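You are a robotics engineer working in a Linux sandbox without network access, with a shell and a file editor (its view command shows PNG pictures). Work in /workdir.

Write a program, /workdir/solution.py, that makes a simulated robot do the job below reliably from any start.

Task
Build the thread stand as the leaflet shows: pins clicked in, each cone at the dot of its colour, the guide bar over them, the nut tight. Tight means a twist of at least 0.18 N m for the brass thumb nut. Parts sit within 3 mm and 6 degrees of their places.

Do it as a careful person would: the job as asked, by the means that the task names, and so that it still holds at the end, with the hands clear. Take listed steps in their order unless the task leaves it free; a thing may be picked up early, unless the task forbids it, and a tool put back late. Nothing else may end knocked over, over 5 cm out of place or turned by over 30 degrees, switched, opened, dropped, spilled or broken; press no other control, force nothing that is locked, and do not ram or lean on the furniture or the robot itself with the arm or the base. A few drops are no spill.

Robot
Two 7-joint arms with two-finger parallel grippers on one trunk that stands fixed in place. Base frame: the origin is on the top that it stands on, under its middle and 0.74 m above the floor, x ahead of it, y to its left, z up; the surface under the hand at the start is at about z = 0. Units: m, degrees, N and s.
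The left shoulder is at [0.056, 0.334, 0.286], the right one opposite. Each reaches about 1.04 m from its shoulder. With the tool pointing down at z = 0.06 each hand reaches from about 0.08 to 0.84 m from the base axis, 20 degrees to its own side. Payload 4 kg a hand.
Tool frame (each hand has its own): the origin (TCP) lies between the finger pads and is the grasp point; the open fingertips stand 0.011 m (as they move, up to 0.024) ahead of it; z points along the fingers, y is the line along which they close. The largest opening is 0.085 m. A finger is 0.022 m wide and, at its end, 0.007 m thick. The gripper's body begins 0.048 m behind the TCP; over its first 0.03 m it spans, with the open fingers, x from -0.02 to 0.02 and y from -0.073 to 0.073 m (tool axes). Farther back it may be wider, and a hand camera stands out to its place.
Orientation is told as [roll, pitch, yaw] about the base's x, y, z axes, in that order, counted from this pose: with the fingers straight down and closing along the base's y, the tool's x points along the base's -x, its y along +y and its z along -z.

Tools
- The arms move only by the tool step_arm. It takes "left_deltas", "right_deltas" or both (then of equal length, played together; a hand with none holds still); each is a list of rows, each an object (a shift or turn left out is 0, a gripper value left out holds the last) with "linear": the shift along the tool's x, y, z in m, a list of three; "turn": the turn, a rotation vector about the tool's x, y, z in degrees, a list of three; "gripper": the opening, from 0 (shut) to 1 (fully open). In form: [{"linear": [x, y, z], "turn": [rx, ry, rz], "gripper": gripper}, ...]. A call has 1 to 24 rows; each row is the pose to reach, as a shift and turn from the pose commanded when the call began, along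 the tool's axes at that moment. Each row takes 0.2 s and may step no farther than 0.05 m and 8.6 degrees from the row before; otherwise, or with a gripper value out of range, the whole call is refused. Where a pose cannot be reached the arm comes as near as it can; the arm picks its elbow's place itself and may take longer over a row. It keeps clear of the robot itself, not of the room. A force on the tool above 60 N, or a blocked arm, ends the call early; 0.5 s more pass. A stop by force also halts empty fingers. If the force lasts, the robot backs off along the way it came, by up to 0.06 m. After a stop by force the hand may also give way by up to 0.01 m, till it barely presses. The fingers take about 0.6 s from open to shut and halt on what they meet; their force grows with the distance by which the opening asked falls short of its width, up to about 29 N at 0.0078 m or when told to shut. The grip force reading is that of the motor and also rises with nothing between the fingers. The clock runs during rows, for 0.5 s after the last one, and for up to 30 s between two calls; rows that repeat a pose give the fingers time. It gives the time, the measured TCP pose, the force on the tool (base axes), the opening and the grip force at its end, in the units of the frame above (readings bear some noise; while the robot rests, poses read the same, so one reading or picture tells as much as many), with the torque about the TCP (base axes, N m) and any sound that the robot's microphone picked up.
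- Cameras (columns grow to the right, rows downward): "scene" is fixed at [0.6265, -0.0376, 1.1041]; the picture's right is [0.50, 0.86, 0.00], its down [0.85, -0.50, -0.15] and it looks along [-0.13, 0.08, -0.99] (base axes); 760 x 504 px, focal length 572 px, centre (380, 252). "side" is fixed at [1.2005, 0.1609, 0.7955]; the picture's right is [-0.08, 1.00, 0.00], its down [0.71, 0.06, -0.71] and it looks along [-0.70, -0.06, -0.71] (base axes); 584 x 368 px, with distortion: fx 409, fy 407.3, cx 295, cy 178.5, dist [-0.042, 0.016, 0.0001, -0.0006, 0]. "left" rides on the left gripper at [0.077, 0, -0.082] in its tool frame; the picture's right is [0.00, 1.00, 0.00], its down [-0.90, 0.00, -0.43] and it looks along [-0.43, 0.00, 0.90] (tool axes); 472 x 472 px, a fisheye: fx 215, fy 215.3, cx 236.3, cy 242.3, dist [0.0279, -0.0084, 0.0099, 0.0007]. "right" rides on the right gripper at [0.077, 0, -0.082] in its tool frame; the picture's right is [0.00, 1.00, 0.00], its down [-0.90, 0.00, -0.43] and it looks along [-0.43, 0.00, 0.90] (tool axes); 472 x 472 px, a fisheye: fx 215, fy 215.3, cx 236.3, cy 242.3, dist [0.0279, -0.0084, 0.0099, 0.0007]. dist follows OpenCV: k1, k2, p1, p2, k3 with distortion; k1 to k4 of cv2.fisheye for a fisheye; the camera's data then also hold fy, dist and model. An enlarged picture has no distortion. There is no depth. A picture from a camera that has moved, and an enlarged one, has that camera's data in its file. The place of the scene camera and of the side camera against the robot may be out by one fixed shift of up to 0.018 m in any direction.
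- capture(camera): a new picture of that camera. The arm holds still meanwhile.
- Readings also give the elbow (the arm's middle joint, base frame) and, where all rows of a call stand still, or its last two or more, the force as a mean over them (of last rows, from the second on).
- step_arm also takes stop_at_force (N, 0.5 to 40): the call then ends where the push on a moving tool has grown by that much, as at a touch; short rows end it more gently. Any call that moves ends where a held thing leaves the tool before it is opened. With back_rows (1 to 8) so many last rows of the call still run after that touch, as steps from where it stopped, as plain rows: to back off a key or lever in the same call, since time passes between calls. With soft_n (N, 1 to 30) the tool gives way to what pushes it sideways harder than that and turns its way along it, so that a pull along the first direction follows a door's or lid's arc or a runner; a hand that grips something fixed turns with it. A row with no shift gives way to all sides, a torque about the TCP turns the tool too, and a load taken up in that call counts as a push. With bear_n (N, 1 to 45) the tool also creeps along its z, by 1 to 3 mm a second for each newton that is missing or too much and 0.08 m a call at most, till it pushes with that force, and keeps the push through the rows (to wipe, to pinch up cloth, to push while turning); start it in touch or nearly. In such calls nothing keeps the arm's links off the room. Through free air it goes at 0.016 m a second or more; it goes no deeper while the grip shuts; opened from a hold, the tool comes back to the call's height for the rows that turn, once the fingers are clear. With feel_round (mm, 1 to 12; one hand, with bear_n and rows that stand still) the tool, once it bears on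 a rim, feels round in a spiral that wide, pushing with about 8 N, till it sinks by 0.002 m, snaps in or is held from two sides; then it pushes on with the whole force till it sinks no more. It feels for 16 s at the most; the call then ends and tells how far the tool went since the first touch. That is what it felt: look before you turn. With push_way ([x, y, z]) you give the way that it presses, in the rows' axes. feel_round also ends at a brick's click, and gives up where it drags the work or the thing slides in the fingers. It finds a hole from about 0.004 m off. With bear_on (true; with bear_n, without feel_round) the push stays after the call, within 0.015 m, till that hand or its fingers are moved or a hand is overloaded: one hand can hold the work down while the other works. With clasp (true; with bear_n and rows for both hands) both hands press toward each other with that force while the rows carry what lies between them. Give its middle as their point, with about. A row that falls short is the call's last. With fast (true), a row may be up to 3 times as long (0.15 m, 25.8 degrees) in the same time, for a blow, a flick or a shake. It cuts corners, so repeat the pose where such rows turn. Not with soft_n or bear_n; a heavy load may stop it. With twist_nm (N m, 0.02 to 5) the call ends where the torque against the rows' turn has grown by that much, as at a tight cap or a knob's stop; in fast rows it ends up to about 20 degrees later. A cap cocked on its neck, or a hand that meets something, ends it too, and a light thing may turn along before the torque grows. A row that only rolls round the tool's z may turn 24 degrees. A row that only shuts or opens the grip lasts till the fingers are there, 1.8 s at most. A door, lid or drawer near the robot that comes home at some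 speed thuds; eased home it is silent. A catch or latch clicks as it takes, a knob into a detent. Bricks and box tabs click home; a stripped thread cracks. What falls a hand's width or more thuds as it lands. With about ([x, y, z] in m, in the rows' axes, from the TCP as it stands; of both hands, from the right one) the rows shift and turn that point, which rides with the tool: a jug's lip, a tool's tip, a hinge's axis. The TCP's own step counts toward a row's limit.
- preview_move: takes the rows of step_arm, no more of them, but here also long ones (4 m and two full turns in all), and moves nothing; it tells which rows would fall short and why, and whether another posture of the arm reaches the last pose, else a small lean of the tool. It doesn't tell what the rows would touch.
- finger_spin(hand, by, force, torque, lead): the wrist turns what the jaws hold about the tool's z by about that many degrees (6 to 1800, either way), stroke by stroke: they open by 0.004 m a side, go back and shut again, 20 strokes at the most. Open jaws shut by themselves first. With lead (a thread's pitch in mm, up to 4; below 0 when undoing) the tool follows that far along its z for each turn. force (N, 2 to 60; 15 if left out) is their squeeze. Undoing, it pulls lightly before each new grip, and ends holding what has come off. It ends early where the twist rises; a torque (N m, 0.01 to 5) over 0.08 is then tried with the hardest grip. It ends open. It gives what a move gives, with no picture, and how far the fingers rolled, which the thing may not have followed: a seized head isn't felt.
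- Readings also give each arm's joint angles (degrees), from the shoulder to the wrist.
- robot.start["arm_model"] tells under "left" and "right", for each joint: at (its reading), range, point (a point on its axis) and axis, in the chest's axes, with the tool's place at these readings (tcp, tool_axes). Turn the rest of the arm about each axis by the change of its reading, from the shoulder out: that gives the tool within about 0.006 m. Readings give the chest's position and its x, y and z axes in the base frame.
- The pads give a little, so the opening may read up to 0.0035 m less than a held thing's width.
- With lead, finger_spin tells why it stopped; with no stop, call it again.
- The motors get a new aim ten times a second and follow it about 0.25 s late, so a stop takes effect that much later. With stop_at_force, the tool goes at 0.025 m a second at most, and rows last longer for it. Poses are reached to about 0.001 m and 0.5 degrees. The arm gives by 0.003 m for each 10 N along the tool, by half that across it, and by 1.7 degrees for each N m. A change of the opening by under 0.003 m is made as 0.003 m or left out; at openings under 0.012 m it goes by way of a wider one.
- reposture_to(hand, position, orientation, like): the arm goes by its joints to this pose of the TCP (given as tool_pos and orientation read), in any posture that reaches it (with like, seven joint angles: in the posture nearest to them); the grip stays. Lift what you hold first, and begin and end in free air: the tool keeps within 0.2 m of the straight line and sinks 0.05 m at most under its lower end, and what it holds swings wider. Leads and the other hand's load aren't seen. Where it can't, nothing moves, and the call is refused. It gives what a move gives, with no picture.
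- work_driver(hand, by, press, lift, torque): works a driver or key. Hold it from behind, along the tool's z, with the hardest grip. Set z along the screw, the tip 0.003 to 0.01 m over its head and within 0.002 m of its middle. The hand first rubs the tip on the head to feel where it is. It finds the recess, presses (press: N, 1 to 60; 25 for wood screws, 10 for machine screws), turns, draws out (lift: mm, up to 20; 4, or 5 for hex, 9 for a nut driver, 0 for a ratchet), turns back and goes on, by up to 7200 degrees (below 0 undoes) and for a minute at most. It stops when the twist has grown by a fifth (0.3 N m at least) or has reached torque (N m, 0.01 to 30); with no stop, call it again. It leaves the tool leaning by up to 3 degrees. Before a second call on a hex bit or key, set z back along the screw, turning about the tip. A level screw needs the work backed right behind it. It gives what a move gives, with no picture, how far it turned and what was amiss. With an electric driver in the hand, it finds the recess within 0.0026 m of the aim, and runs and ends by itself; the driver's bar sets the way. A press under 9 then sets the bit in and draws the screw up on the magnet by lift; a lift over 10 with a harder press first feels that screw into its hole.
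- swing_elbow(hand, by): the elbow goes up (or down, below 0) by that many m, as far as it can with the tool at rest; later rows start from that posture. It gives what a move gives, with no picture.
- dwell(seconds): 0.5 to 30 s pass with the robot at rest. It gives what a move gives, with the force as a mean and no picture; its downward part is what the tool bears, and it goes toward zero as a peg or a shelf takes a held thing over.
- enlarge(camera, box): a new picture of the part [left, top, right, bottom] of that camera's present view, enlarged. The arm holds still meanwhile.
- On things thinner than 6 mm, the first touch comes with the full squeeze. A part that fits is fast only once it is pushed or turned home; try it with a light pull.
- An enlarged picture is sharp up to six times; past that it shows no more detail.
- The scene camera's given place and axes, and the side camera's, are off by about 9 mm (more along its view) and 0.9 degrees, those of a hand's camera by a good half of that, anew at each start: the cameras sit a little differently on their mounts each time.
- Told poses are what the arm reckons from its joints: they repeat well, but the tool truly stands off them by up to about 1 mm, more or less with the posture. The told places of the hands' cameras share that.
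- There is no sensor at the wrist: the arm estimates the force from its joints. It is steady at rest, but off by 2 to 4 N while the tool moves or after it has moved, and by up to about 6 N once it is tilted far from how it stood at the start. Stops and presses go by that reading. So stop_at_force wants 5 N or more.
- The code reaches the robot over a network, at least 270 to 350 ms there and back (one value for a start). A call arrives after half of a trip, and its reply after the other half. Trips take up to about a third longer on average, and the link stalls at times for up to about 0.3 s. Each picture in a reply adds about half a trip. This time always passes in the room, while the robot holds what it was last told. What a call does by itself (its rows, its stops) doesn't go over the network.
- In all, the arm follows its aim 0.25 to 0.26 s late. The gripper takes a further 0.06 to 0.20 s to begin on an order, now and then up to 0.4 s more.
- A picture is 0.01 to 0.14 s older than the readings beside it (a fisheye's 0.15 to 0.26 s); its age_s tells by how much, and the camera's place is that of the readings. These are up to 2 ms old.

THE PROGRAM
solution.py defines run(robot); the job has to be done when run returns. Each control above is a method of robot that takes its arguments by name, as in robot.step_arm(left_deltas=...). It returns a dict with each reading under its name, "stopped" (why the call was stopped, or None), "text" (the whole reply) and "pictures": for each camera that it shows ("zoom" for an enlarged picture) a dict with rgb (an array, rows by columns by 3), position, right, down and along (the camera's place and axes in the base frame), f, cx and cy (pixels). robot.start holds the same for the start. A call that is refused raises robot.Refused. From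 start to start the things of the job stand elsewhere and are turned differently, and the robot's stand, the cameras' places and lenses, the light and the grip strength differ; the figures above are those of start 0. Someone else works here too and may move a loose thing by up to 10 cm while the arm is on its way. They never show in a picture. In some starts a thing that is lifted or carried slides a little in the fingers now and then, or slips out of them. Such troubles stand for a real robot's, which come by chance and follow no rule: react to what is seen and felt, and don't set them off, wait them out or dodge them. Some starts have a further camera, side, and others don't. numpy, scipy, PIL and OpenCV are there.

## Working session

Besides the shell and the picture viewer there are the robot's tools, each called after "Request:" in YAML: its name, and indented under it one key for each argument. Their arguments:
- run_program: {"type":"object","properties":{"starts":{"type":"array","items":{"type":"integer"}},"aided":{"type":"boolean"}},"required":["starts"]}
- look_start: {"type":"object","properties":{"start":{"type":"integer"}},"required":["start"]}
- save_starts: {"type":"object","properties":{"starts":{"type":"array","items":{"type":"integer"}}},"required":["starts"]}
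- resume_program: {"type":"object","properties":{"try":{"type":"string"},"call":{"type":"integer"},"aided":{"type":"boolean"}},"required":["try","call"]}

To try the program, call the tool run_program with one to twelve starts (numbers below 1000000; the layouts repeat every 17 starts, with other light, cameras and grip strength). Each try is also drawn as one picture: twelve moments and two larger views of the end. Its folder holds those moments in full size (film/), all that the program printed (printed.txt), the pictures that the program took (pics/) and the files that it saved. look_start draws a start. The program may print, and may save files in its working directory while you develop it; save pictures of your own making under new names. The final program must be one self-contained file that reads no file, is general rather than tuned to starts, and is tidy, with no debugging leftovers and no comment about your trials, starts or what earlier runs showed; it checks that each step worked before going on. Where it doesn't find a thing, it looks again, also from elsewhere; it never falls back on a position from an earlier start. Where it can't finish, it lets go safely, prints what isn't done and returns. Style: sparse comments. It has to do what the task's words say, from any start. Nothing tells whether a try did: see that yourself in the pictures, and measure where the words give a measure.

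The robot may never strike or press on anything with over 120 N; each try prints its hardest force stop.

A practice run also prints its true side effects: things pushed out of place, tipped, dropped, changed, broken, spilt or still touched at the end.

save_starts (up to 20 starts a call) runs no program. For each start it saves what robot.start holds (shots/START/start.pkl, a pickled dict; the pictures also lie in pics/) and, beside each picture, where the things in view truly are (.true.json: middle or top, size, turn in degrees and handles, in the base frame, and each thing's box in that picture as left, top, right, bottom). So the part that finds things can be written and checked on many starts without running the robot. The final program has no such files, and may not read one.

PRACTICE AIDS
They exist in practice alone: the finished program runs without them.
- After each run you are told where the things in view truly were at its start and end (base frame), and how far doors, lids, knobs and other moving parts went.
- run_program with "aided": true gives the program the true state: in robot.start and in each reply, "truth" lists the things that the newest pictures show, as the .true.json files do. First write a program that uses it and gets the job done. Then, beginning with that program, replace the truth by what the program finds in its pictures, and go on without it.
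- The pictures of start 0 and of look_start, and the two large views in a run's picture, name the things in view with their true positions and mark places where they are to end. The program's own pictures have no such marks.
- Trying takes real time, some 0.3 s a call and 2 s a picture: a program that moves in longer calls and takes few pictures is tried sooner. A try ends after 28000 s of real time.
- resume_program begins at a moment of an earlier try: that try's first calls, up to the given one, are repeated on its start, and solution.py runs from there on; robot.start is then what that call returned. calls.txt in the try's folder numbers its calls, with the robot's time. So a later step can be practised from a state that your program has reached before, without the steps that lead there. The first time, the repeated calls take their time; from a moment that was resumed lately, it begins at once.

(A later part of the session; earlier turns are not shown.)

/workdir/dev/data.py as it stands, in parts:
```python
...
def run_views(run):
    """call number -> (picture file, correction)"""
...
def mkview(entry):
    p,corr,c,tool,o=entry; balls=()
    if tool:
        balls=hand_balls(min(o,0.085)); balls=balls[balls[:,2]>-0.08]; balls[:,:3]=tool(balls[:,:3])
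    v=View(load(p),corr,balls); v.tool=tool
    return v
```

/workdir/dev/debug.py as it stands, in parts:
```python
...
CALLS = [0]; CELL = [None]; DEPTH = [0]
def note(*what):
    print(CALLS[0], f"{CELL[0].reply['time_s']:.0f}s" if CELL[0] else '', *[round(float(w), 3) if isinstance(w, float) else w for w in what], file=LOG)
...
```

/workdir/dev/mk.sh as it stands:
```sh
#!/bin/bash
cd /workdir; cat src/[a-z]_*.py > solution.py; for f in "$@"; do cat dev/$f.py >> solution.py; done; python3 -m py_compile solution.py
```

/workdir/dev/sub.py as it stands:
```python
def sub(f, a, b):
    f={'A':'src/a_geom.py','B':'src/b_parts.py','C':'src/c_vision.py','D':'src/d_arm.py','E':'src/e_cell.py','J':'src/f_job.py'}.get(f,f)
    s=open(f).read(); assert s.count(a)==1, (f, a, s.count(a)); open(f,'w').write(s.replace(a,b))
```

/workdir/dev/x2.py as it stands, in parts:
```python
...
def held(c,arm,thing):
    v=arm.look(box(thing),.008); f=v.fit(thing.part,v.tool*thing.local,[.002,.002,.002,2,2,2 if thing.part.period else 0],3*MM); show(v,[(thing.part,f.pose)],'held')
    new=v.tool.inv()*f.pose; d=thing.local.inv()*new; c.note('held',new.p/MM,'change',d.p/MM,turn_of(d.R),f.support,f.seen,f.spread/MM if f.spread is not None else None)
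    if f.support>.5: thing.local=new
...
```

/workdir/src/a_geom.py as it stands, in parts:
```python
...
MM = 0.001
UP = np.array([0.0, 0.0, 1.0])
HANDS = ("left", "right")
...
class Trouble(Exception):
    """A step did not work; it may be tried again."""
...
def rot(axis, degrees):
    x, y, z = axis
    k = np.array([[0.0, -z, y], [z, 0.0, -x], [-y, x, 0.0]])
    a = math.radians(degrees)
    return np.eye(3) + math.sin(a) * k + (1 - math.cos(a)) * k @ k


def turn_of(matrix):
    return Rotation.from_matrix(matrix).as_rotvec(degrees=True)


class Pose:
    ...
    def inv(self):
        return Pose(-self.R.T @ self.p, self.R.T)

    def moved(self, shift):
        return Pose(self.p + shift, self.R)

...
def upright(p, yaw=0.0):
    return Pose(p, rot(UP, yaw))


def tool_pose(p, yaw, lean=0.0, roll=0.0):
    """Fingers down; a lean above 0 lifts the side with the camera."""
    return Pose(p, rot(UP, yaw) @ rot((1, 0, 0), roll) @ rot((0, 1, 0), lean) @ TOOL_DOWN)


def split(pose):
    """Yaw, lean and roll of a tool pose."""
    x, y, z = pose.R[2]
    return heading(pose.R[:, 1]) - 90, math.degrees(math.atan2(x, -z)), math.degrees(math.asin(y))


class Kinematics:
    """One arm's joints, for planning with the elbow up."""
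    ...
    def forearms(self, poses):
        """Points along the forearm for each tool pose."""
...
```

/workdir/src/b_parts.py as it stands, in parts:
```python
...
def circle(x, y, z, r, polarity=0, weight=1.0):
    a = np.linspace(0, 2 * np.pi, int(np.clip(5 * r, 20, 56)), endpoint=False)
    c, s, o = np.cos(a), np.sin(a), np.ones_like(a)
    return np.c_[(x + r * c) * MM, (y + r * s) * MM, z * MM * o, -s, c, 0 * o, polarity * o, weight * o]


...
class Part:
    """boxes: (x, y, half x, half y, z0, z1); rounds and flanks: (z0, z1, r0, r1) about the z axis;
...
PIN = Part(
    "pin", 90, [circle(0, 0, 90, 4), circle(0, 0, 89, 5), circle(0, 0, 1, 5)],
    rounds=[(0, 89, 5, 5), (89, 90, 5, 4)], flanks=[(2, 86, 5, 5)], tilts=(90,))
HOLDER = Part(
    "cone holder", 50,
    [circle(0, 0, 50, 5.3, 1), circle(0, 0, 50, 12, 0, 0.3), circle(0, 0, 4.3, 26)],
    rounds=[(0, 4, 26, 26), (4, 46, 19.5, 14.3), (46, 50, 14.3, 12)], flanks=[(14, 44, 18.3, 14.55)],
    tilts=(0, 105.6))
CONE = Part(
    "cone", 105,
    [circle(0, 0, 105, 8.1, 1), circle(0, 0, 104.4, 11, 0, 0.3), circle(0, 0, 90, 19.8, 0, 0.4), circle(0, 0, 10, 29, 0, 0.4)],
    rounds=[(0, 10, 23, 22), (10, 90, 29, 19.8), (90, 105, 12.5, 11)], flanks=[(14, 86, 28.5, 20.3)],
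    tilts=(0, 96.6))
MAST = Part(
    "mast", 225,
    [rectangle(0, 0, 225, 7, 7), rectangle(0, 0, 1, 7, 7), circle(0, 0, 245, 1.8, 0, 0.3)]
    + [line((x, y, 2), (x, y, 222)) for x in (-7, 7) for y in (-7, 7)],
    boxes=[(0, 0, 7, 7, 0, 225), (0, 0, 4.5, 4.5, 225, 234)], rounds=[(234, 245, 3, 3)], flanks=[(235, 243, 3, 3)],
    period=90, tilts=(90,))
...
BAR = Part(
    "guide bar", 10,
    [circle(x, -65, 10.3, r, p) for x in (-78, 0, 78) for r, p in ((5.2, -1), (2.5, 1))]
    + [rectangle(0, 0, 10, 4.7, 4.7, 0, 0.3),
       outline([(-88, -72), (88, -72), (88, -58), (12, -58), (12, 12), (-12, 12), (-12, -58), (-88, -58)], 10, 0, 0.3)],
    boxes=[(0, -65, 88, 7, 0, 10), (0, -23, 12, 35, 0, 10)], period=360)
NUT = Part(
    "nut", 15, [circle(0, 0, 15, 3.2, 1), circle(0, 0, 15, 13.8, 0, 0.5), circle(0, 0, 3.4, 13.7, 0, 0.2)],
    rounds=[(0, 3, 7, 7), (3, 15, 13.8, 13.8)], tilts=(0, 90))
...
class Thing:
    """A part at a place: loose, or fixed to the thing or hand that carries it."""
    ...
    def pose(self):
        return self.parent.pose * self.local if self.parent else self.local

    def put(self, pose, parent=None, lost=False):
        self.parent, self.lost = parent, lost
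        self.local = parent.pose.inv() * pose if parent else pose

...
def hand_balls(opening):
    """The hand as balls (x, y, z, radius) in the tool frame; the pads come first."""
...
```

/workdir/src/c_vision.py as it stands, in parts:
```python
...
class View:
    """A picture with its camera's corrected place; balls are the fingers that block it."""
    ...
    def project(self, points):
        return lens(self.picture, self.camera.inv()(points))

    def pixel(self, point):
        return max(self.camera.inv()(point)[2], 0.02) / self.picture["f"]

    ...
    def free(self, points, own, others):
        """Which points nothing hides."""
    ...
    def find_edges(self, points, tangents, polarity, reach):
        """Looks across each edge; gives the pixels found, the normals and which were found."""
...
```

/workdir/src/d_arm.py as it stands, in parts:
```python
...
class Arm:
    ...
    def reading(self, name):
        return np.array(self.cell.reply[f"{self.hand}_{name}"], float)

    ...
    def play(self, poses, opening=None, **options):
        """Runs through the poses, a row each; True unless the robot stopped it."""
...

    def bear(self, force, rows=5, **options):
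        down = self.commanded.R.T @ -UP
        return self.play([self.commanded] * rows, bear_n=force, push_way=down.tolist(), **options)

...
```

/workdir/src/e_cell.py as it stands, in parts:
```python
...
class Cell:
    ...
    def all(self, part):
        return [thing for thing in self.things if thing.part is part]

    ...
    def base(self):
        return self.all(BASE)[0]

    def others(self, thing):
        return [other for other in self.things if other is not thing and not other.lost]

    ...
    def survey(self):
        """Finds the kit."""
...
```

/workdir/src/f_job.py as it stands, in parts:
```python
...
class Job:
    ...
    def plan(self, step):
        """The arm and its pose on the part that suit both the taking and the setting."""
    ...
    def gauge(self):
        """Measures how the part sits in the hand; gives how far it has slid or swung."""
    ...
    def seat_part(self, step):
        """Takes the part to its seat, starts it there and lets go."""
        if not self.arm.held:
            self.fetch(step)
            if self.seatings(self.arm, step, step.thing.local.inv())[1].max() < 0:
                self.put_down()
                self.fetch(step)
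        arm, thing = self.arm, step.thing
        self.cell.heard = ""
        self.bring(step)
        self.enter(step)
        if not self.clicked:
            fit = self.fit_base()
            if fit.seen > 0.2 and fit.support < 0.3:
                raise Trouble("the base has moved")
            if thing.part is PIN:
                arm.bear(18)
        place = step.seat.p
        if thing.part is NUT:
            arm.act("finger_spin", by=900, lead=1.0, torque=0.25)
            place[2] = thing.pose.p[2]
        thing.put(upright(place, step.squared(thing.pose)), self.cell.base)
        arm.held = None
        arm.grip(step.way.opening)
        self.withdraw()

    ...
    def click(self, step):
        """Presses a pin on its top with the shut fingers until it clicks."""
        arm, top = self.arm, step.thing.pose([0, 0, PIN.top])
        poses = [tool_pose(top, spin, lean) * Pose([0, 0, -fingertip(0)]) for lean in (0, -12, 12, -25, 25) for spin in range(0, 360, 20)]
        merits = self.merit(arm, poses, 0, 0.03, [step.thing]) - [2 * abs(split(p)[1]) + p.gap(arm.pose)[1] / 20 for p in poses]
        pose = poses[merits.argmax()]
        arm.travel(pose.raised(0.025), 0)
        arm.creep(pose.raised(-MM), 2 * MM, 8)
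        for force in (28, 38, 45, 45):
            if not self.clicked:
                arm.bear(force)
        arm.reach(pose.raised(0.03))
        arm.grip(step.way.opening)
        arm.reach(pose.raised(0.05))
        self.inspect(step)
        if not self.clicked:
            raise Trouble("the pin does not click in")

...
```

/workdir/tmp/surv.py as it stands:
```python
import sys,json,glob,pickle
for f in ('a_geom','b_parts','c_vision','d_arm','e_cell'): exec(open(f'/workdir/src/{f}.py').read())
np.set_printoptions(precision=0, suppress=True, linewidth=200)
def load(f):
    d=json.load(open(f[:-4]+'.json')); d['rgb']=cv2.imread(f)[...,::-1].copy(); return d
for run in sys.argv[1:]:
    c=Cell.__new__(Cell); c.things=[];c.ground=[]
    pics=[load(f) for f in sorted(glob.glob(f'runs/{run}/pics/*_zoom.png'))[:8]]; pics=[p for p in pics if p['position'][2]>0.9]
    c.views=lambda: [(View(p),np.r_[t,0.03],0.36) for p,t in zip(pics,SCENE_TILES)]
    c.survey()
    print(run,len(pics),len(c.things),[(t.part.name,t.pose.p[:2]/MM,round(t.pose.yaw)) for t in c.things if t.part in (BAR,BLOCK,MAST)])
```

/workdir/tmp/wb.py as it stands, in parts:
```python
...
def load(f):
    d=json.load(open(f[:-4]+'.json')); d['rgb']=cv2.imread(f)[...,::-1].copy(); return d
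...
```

View /workdir/tmp/m.png

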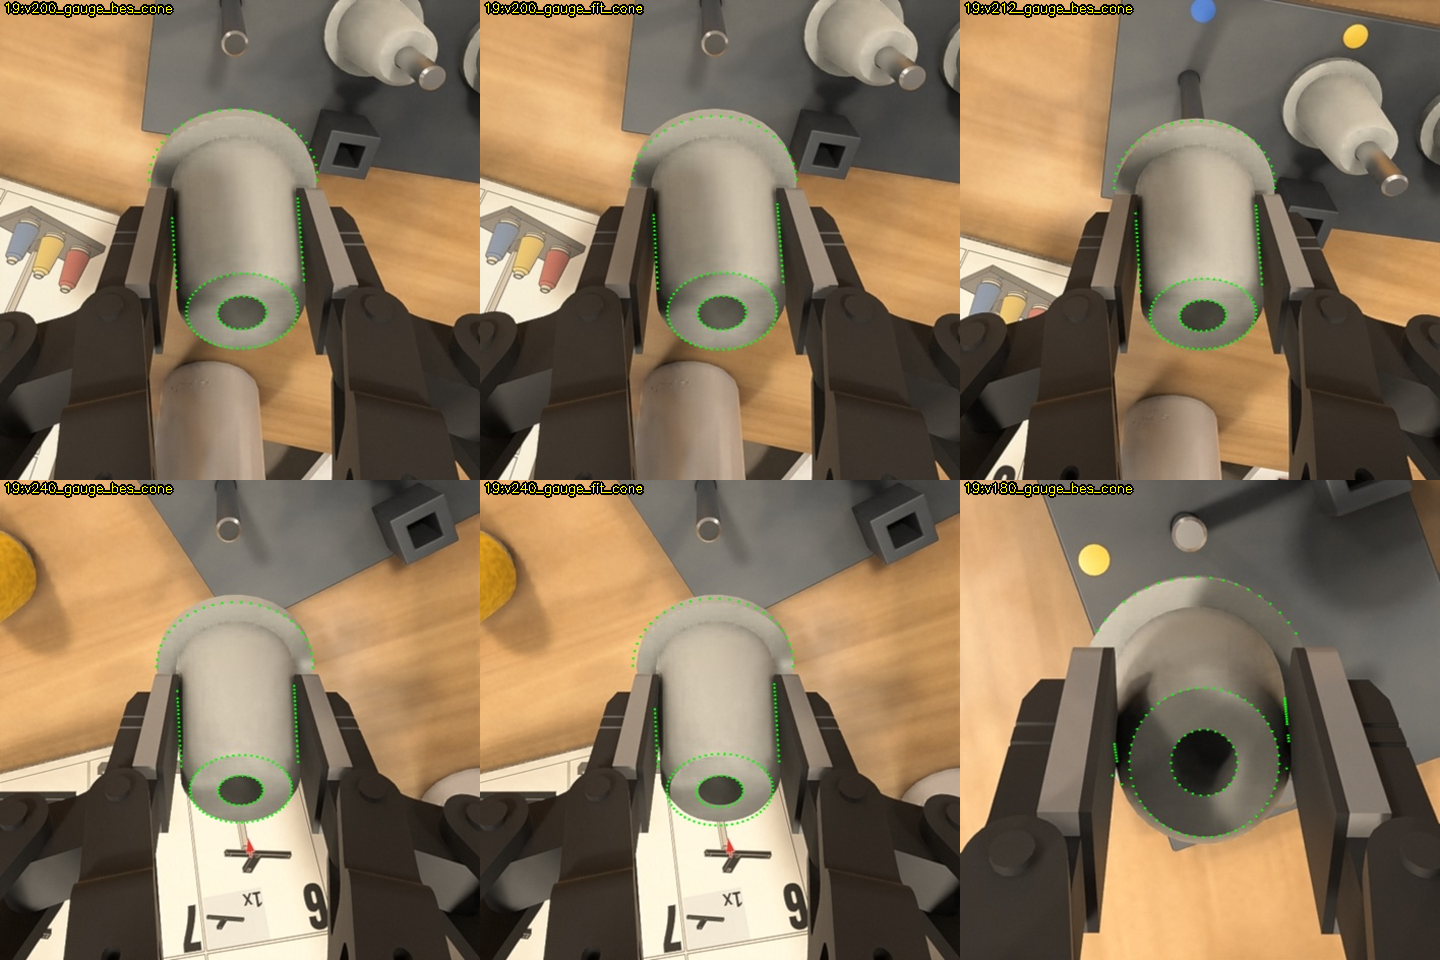

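```bash
cd /workdir && cat dev/off.py; cat > tmp/hold.py <<'E'
exec(open('/workdir/dev/data.py').read())
exec(open('/workdir/src/f_job.py').read())
import pickle
cases=[]
for run in sorted(os.listdir('runs')):
    if not run.startswith(('023','025')): continue
    log,views=run_views(run)
    for m in re.finditer(r'(\d+) \d+s +gauge fit cone holder',log):
        n=int(m[1]); plan=[x for x in re.finditer(r'(\d+) \d+s +plan \w+ \[(.*?)\]',log) if int(x[1])<n][-1]
        lean=float(plan[2].split()[1]); cases.append((run,n,views[n],lean))
print(len(cases))
pickle.dump([(r,n,(e[0],e[1],e[2],(e[3].p,e[3].R),e[4]),l) for r,n,e,l in cases],open('tmp/hold.pkl','wb'))
rows=[]
for run,n,e,lean in cases:
    v=mkview(e); local=tool_pose([0,0,0.038],0,lean).inv()
    fit=v.fit(HOLDER,v.tool*local,[MM,MM,MM,1.5,1.5,0],2*MM)
    if fit.support<0.8: continue
    out=[]
    for z,r in ((0,26),(4.3,26),(4.3,19.5)):
        ed=circle(0,0,z,r); P=fit.pose(ed[:,:3]); fr=v.free(P,Thing(HOLDER,fit.pose),[])
        if fr.sum()<5: out.append('-'); continue
        found,normal,valid=v.find_edges(P[fr],ed[fr,3:6]@fit.pose.R.T,ed[fr,6],1.2*MM/v.pixel(fit.pose.p))
        off=((found-v.project(P[fr]))*normal).sum(1)*v.pixel(fit.pose.p)/MM
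        out.append(f'{fr.sum()} {valid.mean():.1f} {np.median(off[valid]) if valid.any() else 0:.2f}')
    print(run,n,lean,round(fit.support,2),out)
E
python3 tmp/hold.py
```

```text
import sys,json,time,glob
for f in ('a_geom','b_parts','c_vision'): exec(open(f'/workdir/src/{f}.py').read())
sys.path.insert(0,'/workdir/tmp')
def load(f):
    d=json.load(open(f[:-4]+'.json')); d['rgb']=cv2.imread(f)[...,::-1].copy(); return d
def draw(im,v,part,pose,col=(0,255,0),others=(),s=1):
    e=part.edges_from(pose.inv()(v.camera.p)); P=pose(e[:,:3]); fr=v.free(P,Thing(part,pose),others)
    for u in v.project(P[fr]): cv2.circle(im,(int((u[0]*s-.5)*16),int((u[1]*s-.5)*16)),10,col,-1,cv2.LINE_AA,4)
50
023_start10 136 0.0 0.82 ['25 1.0 0.23', '28 1.0 0.05', '28 1.0 0.03']
023_start11 124 0.0 0.81 ['25 1.0 0.30', '25 1.0 0.01', '28 0.9 -0.03']
023_start12 183 0.0 0.86 ['25 1.0 0.28', '25 1.0 0.03', '28 1.0 -0.04']
023_start12 203 0.0 0.85 ['25 1.0 0.27', '25 0.9 -0.00', '27 1.0 -0.02']
023_start15 108 0.0 0.92 ['26 1.0 0.21', '26 1.0 0.00', '26 1.0 -0.07']
023_start15 128 -25.0 0.8 ['26 1.0 0.58', '38 1.0 0.04', '30 1.0 -0.06']
023_start15 154 0.0 0.85 ['26 1.0 0.22', '25 1.0 -0.02', '26 0.9 0.00']
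023_start17 124 0.0 0.84 ['25 0.9 0.32', '26 0.9 -0.00', '27 1.0 0.04']
023_start17 149 0.0 0.87 ['25 1.0 0.27', '28 0.9 0.04', '27 0.9 -0.02']
023_start19 161 25.0 0.87 ['17 1.0 -0.26', '17 1.0 -0.00', '24 1.0 -0.19']
023_start21 182 0.0 0.84 ['24 1.0 0.23', '27 1.0 0.01', '27 1.0 0.01']
025_start11 173 0.0 0.84 ['25 1.0 0.25', '26 1.0 -0.01', '26 1.0 -0.02']
025_start13 208 0.0 0.81 ['25 1.0 0.28', '28 1.0 -0.01', '30 0.9 0.01']
025_start15 110 0.0 0.88 ['26 1.0 0.20', '26 1.0 -0.01', '26 1.0 -0.09']
```

```bash
cd /workdir && cat > tmp/hold2.py <<'E'
exec(open('/workdir/dev/data.py').read())
exec(open('/workdir/src/f_job.py').read())
import pickle
from multiprocessing import Pool
cases=pickle.load(open('tmp/hold.pkl','rb'))
NEW=Part("cone holder", 50,
    [circle(0, 0, 50, 5.3, 1), circle(0, 0, 50, 12, 0, 0.3), circle(0, 0, 4.3, 26, 0, 0.6), circle(0, 0, -0.4, 26, 0, 0.6), circle(0,0,4.3,19.6,0,0.3)],
    rounds=[(0, 4, 26, 26), (4, 46, 19.5, 14.3), (46, 50, 14.3, 12)], flanks=[(14, 44, 18.3, 14.55)], tilts=(0, 105.6))
class A: pass
def one(c):
    run,n,e,lean=c; e=(*e[:3],Pose(*e[3]),e[4]); v=mkview(e); out=[]
    for part in (HOLDER,NEW):
        arm=A(); arm.pose=v.tool; arm.look=lambda *a: v
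        hold=tool_pose([0,0,0.038],0,lean); arm.held=Thing(part,hold.inv(),arm); job=Job.__new__(Job); job.arm=arm
        sup=[]; bo=v.best_of; f=v.fit
        try: job.gauge()
        except Trouble: out.append('FAIL'); continue
        d=hold*arm.held.local; s=v.fit(part,arm.held.pose,[1e-5]*3+[0.01]*3,MM).support
        out.append(f'{d.p/MM} {turn_of(d.R)[1]:5.1f} {s:.2f}'.ljust(40))
    return run,n,lean,*out
with Pool(8) as p:
    for r in p.imap(one,cases): print(*r)
E
nproc; OMP_NUM_THREADS=1 python3 tmp/hold2.py
```

```text
2
023_start10 114 0.0 [-0.17 -0.01  0.38]   0.3 0.74           [ 1.    0.22 -0.15]  -0.4 0.80          
023_start10 136 0.0 [-1.39 -0.36 -0.31]  -0.3 0.82           [-1.43 -0.38 -0.31]  -0.3 0.85          
023_start10 159 -25.0 [-1.25  0.16 -0.53]  -0.8 0.88           [-1.31  0.26 -0.79]  -0.1 0.76          
023_start11 124 0.0 [ 0.61 -0.08  0.79]  -0.3 0.81           [ 0.43 -0.06  0.86]  -0.2 0.85          
023_start11 143 -12.0 [ 0.95 -0.52 -0.41]  -0.2 0.79           [ 0.42 -0.3  -0.21]  -0.1 0.72          
023_start12 161 -12.0 [-2.46  0.58  1.58]   0.7 0.80           [-0.24  0.26  0.67]  -0.0 0.85          
023_start12 183 0.0 [-0.05 -0.19  0.42]  -0.3 0.85           [-0.2  -0.32  0.47]  -0.2 0.85          
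023_start12 203 0.0 [0.46 0.06 1.05]  -0.2 0.84              [0.29 0.1  1.1 ]  -0.1 0.84             
023_start13 152 0.0 [ 0.98 -0.08 -0.59]  -0.5 0.78           [ 0.83 -0.1  -0.43]  -0.4 0.82          
023_start13 176 -25.0 [ 0.68 -0.63 -1.03]  -0.3 0.76           [ 0.22 -0.74 -0.9 ]  -0.3 0.80          
023_start13 197 0.0 [-0.54 -0.32 -0.01]   0.3 0.80           [ 0.64 -0.43 -0.46]  -0.5 0.88          
023_start15 108 0.0 [ 0.32 -0.1  -0.2 ]  -0.4 0.93           [ 0.24 -0.06 -0.18]  -0.3 0.92          
023_start15 128 -25.0 [ 0.6  -0.22 -0.23]   0.2 0.81           [ 0.08 -0.35 -0.09]   0.3 0.82          
023_start15 154 0.0 [ 1.12 -0.02 -0.75]  -0.6 0.85           [ 1.02 -0.03 -0.78]  -0.4 0.84          
023_start17 124 0.0 [-0.29 -0.21 -0.35]  -0.6 0.83           [-0.5  -0.26 -0.36]  -0.3 0.87          
023_start17 149 0.0 [-0.59  0.1  -0.63]  -1.0 0.87           [-0.66 -0.04 -1.02]  -0.5 0.80          
023_start17 170 -25.0 [ 1.09 -0.21 -1.37]  -0.1 0.78           [ 0.71 -0.31 -1.26]  -0.2 0.79          
023_start18 132 -12.0 [ 0.58  0.28 -0.05]  -0.3 0.63           [0.28 0.2  0.05]  -0.2 0.69             
023_start18 179 12.0 [-0.17 -0.12  0.24]  -0.3 0.74           [-0.17 -0.2   0.24]  -0.3 0.78          
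023_start18 199 0.0 [0.39 0.15 0.39]   0.1 0.77              [0.24 0.23 0.46]   0.2 0.82             
023_start19 139 0.0 [ 0.19 -0.35  0.28]  -0.2 0.79           [ 0.05 -0.35  0.33]  -0.1 0.83          
023_start19 161 25.0 [-0.37 -0.32  0.64]   0.4 0.89           [-0.04 -0.24  0.55]   0.0 0.80          
023_start19 185 0.0 [-0.26 -0.13  0.12]  -0.4 0.76           [-0.43 -0.21  0.19]  -0.3 0.78          
023_start20 108 -12.0 [  0.22  -0.11 -16.88] -16.7 0.91        [  0.26  -0.12 -16.94] -16.7 0.88       
023_start20 113 -12.0 [  0.39   0.17 -16.85] -17.0 0.93        [  0.53   0.16 -17.29] -16.7 0.90       
023_start20 118 -12.0 [  0.36   0.03 -16.67] -16.8 0.93        [  0.35   0.02 -16.7 ] -16.8 0.92       
023_start21 125 0.0 [ 0.35 -0.28 -1.54]  -0.3 0.87           [ 0.05 -0.35 -0.95]  -0.6 0.84          
023_start21 162 0.0 [ 0.46 -0.58 -0.77]  -1.0 0.77           [ 0.42 -0.6  -1.36]  -0.4 0.83          
023_start21 182 0.0 [-0.18 -0.35 -1.33]  -0.3 0.81           [-0.27 -0.38 -1.34]  -0.2 0.84          
023_start21 216 0.0 [-0.51 -0.84 -1.05]  -0.1 0.76           [-0.7  -0.88 -1.18]   0.2 0.80          
025_start11 120 0.0 [ 0.59 -0.06  0.8 ]  -0.4 0.74           [0.43 0.07 0.88]  -0.3 0.79             
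025_start11 150 -12.0 [-0.63 -0.25  0.16]   0.3 0.79           [ 0.8  -0.26 -0.36]  -0.2 0.82          
025_start11 173 0.0 [ 0.69 -0.21  0.13]  -0.4 0.84           [ 0.58 -0.22  0.15]  -0.3 0.85          
025_start13 142 0.0 [-0.35 -0.67 -8.88]   0.6 0.74           [ 0.53 -0.47 -8.67]  -0.6 0.90          
025_start13 182 12.0 [ 0.47 -0.18 -0.35]  -0.4 0.82           [ 0.43 -0.16 -0.35]  -0.3 0.83          
025_start13 208 0.0 [ 0.02 -0.38 -1.64]  -0.9 0.80           [ 0.13 -0.35 -2.47]  -0.2 0.83          
025_start15 110 0.0 [ 0.48 -0.19 -0.57]  -0.1 0.88           [ 0.41 -0.13 -0.55]  -0.1 0.87          
025_start15 132 -25.0 [-0.45 -0.23 -0.76]   0.4 0.71           [ 1.09 -0.29 -1.15]   0.1 0.75          
025_start15 144 -25.0 [ 4.7  -0.67 -0.66] -14.2 0.81           [ 4.88 -0.73 -0.68] -14.3 0.81          
025_start15 176 0.0 [ 0.6   0.07 -0.81]  -0.2 0.80           [ 0.57  0.08 -0.81]  -0.2 0.80          
025_start19 119 0.0 FAIL [ -0.68  -0.75 -11.37]  -0.0 0.70       
025_start19 131 0.0 [ -0.51   0.08 -12.06]   0.3 0.74        [ -0.83  -0.06 -11.39]  -0.0 0.85       
025_start19 174 25.0 [ -0.51  -0.38 -23.37]  -0.0 0.88        [ -0.21  -0.18 -24.42]  -0.0 0.84       
025_start19 180 25.0 [  0.1    0.13 -23.9 ]  -0.1 0.91        [  0.18   0.17 -23.9 ]  -0.2 0.91       
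025_start19 200 0.0 [-3.48 -0.68  2.88]   1.8 0.81           [-0.63 -0.42  1.71]   0.2 0.76          
025_start19 212 0.0 [-3.29 -0.6   2.52]   2.1 0.80           [-1.19 -0.35  1.48]   1.1 0.75          
025_start19 240 0.0 [-1.18 -0.37  0.2 ]   0.5 0.66           [-1.66 -0.38 -1.02]   3.3 0.80          
025_start20 115 -12.0 [ 0.86 -0.32 -6.86]  -1.2 0.81           [ 0.87 -0.35 -6.86]  -1.2 0.81          
025_start20 140 0.0 [ 0.56  0.15 -0.52]  -0.2 0.81           [ 0.42  0.14 -0.47]  -0.1 0.83          
025_start20 162 12.0 [0.32 0.28 0.04]  -0.2 0.76              [0.3  0.3  0.03]  -0.1 0.76             
```

```bash
cd /workdir && python3 - <<'E'
exec(open('/workdir/dev/sub.py').read())
sub('B','''    [circle(0, 0, 50, 5.3, 1), circle(0, 0, 50, 12, 0, 0.3), circle(0, 0, 4.3, 26)],''','''    [circle(0, 0, 50, 5.3, 1), circle(0, 0, 50, 12, 0, 0.3), circle(0, 0, 4.3, 19.6, 0, 0.3),
     circle(0, 0, 4.3, 26, 0, 0.6), circle(0, 0, -0.4, 26, 0, 0.6)],''')
sub('D','''    def bear(self, force, rows=5, **options):
        down = self.commanded.R.T @ -UP
        return self.play([self.commanded] * rows, bear_n=force, push_way=down.tolist(), **options)''','''    def bear(self, force, rows=5, sway=0.0, **options):
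        """Presses down; swaying round frees a part that binds."""
        circuit = [self.commanded.moved(rot(UP, turn) @ [sway, 0, 0]) for turn in range(0, 360, 45) for _ in range(2) if sway]
        down = self.commanded.R.T @ -UP
        return self.play(circuit + [self.commanded] * rows, bear_n=force, push_way=down.tolist(), **options)''')
sub('J','''            if thing.part is PIN:
                arm.bear(18)
''','''        for sway in (0, MM):
            if thing.part is PIN and not self.clicked:
                arm.bear(18, sway=sway)
''')
sub('J','''        for force in (28, 38, 45, 45):
            if not self.clicked:
                arm.bear(force)''','''        for force, sway in ((28, 0), (28, 2 * MM), (38, 2 * MM), (45, 3 * MM)):
            if not self.clicked:
                arm.bear(force, sway=sway)''')
E
head -c 900 runs/025_start20/calls.txt; ls runs/025_start20 | grep -v '^v\|^state'; python3 -c "
import json
for s in (20,3,15): print([x for x in json.load(open(f'/workdir/shots/{s}/pics/000_scene.true.json'))['things'] if 'leaf' in x['name']])"; cat runs/025_start20/printed.txt | head
```

```text
1 2.8 s step_arm
2 11.1 s reposture_to
3 19.8 s reposture_to
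4 20.1 s enlarge
5 32.6 s enlarge
6 40.1 s enlarge
7 45.6 s step_arm
8 47.2 s swing_elbow
9 48.3 s step_arm
10 48.6 s enlarge
11 53.6 s step_arm
12 53.9 s enlarge
13 56.5 s step_arm
14 56.9 s enlarge
15 62.3 s step_arm
16 63.7 s swing_elbow
17 64.8 s step_arm
18 65.1 s enlarge
19 70.5 s step_arm
20 73.1 s swing_elbow
21 74.1 s step_arm
22 74.4 s enlarge
23 77.0 s step_arm
24 77.3 s enlarge
25 80.7 s step_arm
26 81.0 s enlarge
27 84.2 s step_arm
28 84.5 s enlarge
29 90.2 s step_arm
30 90.6 s enlarge
31 91.3 s enlarge
32 92.6 s step_arm
33 96.2 s step_arm
34 96.5 s enlarge
35 98.3 s step_arm
36 99.8 s step_arm
37 106.0 s step_arm
38 109.0 s step_arm
39 110.0 s step_arm
40 110.4 s enlarge
41 111.8 s enlarge
42 113.0 s step_arm
43 114.8 s step_arm
44 116.0 s step_arm
45 118.0 s step_arm
46 119.8 s step_arm
47 120.1 s enlarge
48 122calls.txt
film
film.png
log.txt
pics
printed.txt
solution.py
[{'name': 'thread stand leaflet', 'centre': [0.292, 0.5, 0.133], 'size': [0.42, 0.193, 0.265], 'yaw': 45.0, 'tilt': 0, 'foot_top_z': [0.0, 0.265], 'box': [426, 26, 625, 235]}]
[{'name': 'thread stand leaflet', 'centre': [0.292, 0.5, 0.133], 'size': [0.42, 0.193, 0.265], 'yaw': 45.0, 'tilt': 0, 'foot_top_z': [0.0, 0.265], 'box': [403, 0, 723, 200]}]
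[{'name': 'thread stand leaflet', 'centre': [0.287, 0.509, 0.133], 'size': [0.42, 0.193, 0.265], 'yaw': 40.0, 'tilt': 0, 'foot_top_z': [0.0, 0.265], 'box': [78, 271, 275, 457]}]
```

View /workdir/runs/025_start20/film.png

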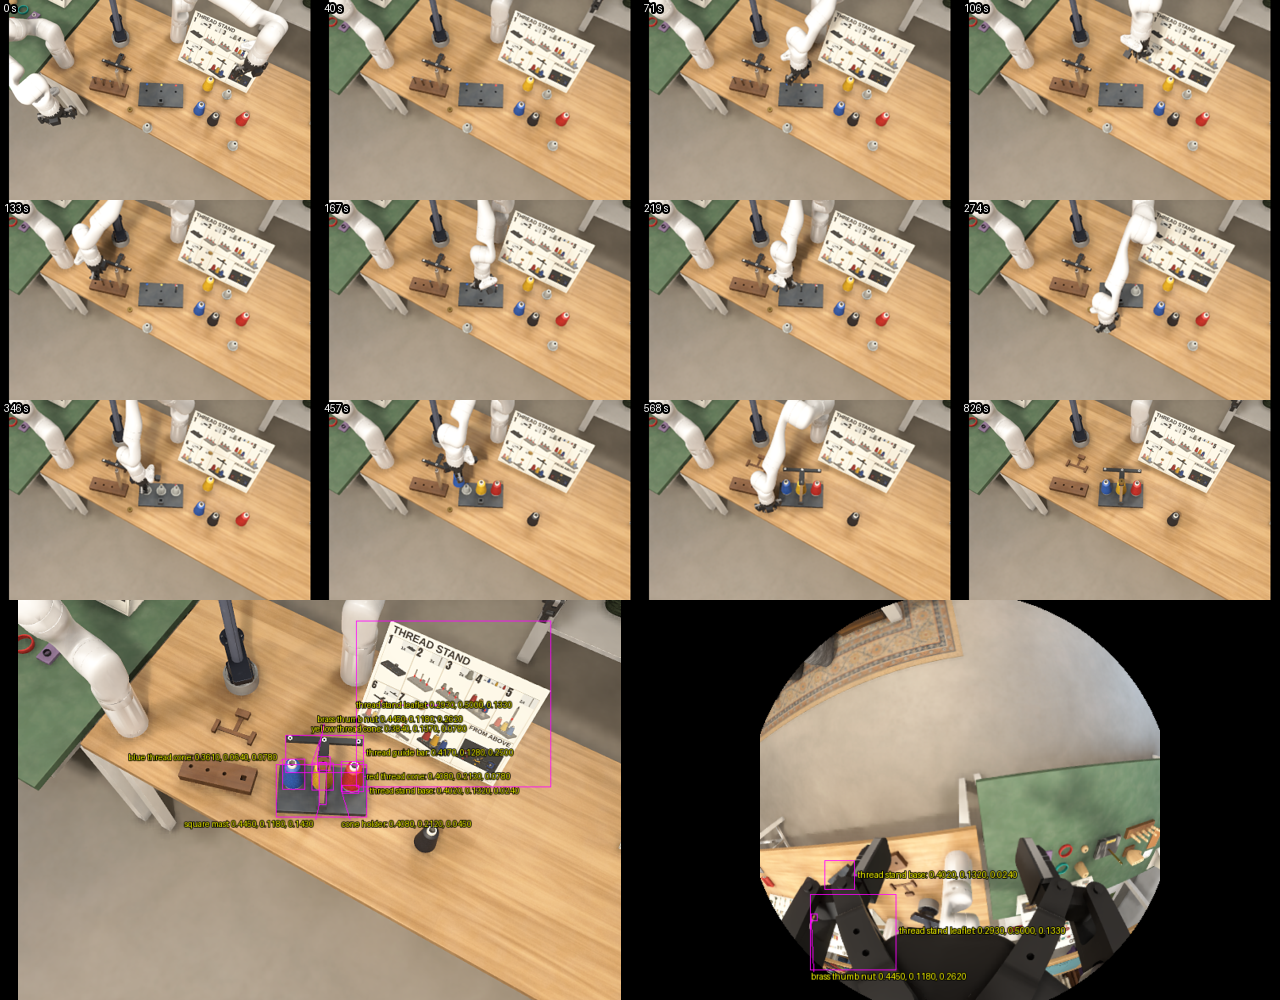

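```bash
cd /workdir && cat >> dev/debug.py <<'EOF'
_play = Arm.play
PATHS = open('paths.jsonl', 'w', buffering=1)
def play(self, poses, opening=None, **k):
    print(json.dumps([CALLS[0] + 1, self.hand, max(self.opening, opening or 0), self.reading('elbow').tolist(), [[*p.p.round(4), *turn_of(p.R).round(2)] for p in poses]]), file=PATHS)
    return _play(self, poses, opening, **k)
Arm.play = play
EOF
cat > dev/leaf.py <<'EOF'
import sys,json,glob,pickle
for f in ('a_geom','b_parts'): exec(open(f'/workdir/src/{f}.py').read())
np.set_printoptions(precision=0, suppress=True, linewidth=200)
for d in sorted(glob.glob(f'/workdir/runs/{sys.argv[1]}_*'),key=lambda d:int(d.split('start')[1])):
    s=int(d.split('start')[1]); L=[]
    for k in range(s%17,37,17):
        for cam in ('scene','left','right','side'):
            try: L+=[x for x in json.load(open(f'/workdir/shots/{k}/pics/000_{cam}.true.json'))['things'] if 'leaf' in x['name']]
            except FileNotFoundError: pass
    if not L: print(s,'unknown'); continue
    L=L[0]; F=upright([*L['centre'][:2],0],L['yaw'] if L['yaw']>0 else L['yaw']+180).inv()
    a,b=np.array([-0.0965,0]),np.array([0.0965,0.265])
    def dist(P):
        P=F(P); q=P[...,1:]; t=np.clip((q-a)@(b-a)/((b-a)@(b-a)),0,1)
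        return np.hypot(np.linalg.norm(q-a-t[...,None]*(b-a),axis=-1),np.maximum(abs(P[...,0])-0.21,0))
    kin={h:Kinematics(pickle.load(open(f'/workdir/shots/{s%17}/start.pkl','rb')),h) for h in HANDS}
    best=[]
    for line in open(d+'/paths.jsonl'):
        n,h,o,el,rows=json.loads(line); poses=[Pose(r[:3],Rotation.from_rotvec(r[3:],degrees=True).as_matrix()) for r in rows]; B=hand_balls(o)
        g=min((dist(p(B[:,:3]))-B[:,3]).min() for p in poses); f=(dist(kin[h].forearms(poses))-0.05).min()
        best.append((round(g/MM),round(f/MM),round((dist(np.array(el))-0.06)/MM),n))
    print(s,'hand',[(b[0],b[3]) for b in sorted(best)[:3]],'fore',min((b[1],b[3]) for b in best),'elbow',min((b[2],b[3]) for b in best))
EOF
python3 - <<'E'
s=open('/workdir/tmp/surv.py').read()
s=s.replace("    c.survey()","    c.survey(); v=View(pics[0]) if pics else None\n    print([round(max(View(p).fit(HOLDER,t.pose,[3*MM]*3+[0]*3,1.5*MM,c.others(t)).support for p in pics),2) for t in c.all(HOLDER)],end=' ')")
open('/workdir/tmp/surv2.py','w').write(s)
E
python3 tmp/surv2.py $(ls runs | grep '^023\|^015\|^007') | cut -c1-50; dev/mk.sh debug
```

```text
[np.float64(0.89), np.float64(0.84), np.float64(0.
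[np.float64(0.89), np.float64(0.88), np.float64(0.
[np.float64(0.9), np.float64(0.86)] 007_start2 3 1
[np.float64(0.9), np.float64(0.87), np.float64(0.8
[np.float64(0.86), np.float64(0.82), np.float64(0.
[np.float64(0.91), np.float64(1.0), np.float64(0.8
[np.float64(0.92), np.float64(0.91), np.float64(0.
[np.float64(0.92), np.float64(0.86), np.float64(0.
[np.float64(0.81), np.float64(0.84), np.float64(0.
[np.float64(0.94), np.float64(0.87), np.float64(0.
[np.float64(0.85), np.float64(0.85), np.float64(0.
[np.float64(0.89), np.float64(0.92), np.float64(0.
[np.float64(0.9), np.float64(1.0), np.float64(0.83
[np.float64(0.88), np.float64(0.86), np.float64(0.
[np.float64(0.96), np.float64(0.87), np.float64(0.
[np.float64(0.89), np.float64(0.92), np.float64(0.
[np.float64(0.98), np.float64(0.88), np.float64(0.
[np.float64(0.86), np.float64(0.92), np.float64(0.
[np.float64(0.94), np.float64(0.91), np.float64(0.
[np.float64(0.92), np.float64(0.9), np.float64(0.8
```

```bash
cd /workdir && cat > dev/x7.py <<'EOF'
import random
DROPS = {PIN: 2, HOLDER: 1, CONE: 1, MAST: 1, BAR: 1, NUT: 1}
ARMED = [False]
_bring = Job.bring
def bring(self, step):
    random.seed(CALLS[0] + int(self.cell.base.pose.p[0] * 1e5))
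    ARMED[0] = DROPS[step.thing.part] > 0 and not getattr(step, 'dropped', 0)
    if ARMED[0]: DROPS[step.thing.part] -= 1; step.dropped = 1
    try: return _bring(self, step)
    finally: ARMED[0] = False
Job.bring = bring
_play7 = Arm.play
def play(self, poses, opening=None, **k):
    if ARMED[0] and self.held and len(poses) > 6:
        ARMED[0] = False
        n = random.randint(4, len(poses))
        _play7(self, poses[:n - 3])
        thing, self.held = self.held, None
        _play7(self, poses[n - 3:n], self.width + 0.012)
        thing.put(thing.pose, lost=True); note('FORCED DROP', thing, thing.middle / MM)
        raise Trouble(f"the {thing} slipped out of the fingers")
    return _play7(self, poses, opening, **k)
Arm.play = play
EOF
dev/mk.sh debug x7
```

```text
(no output)
```

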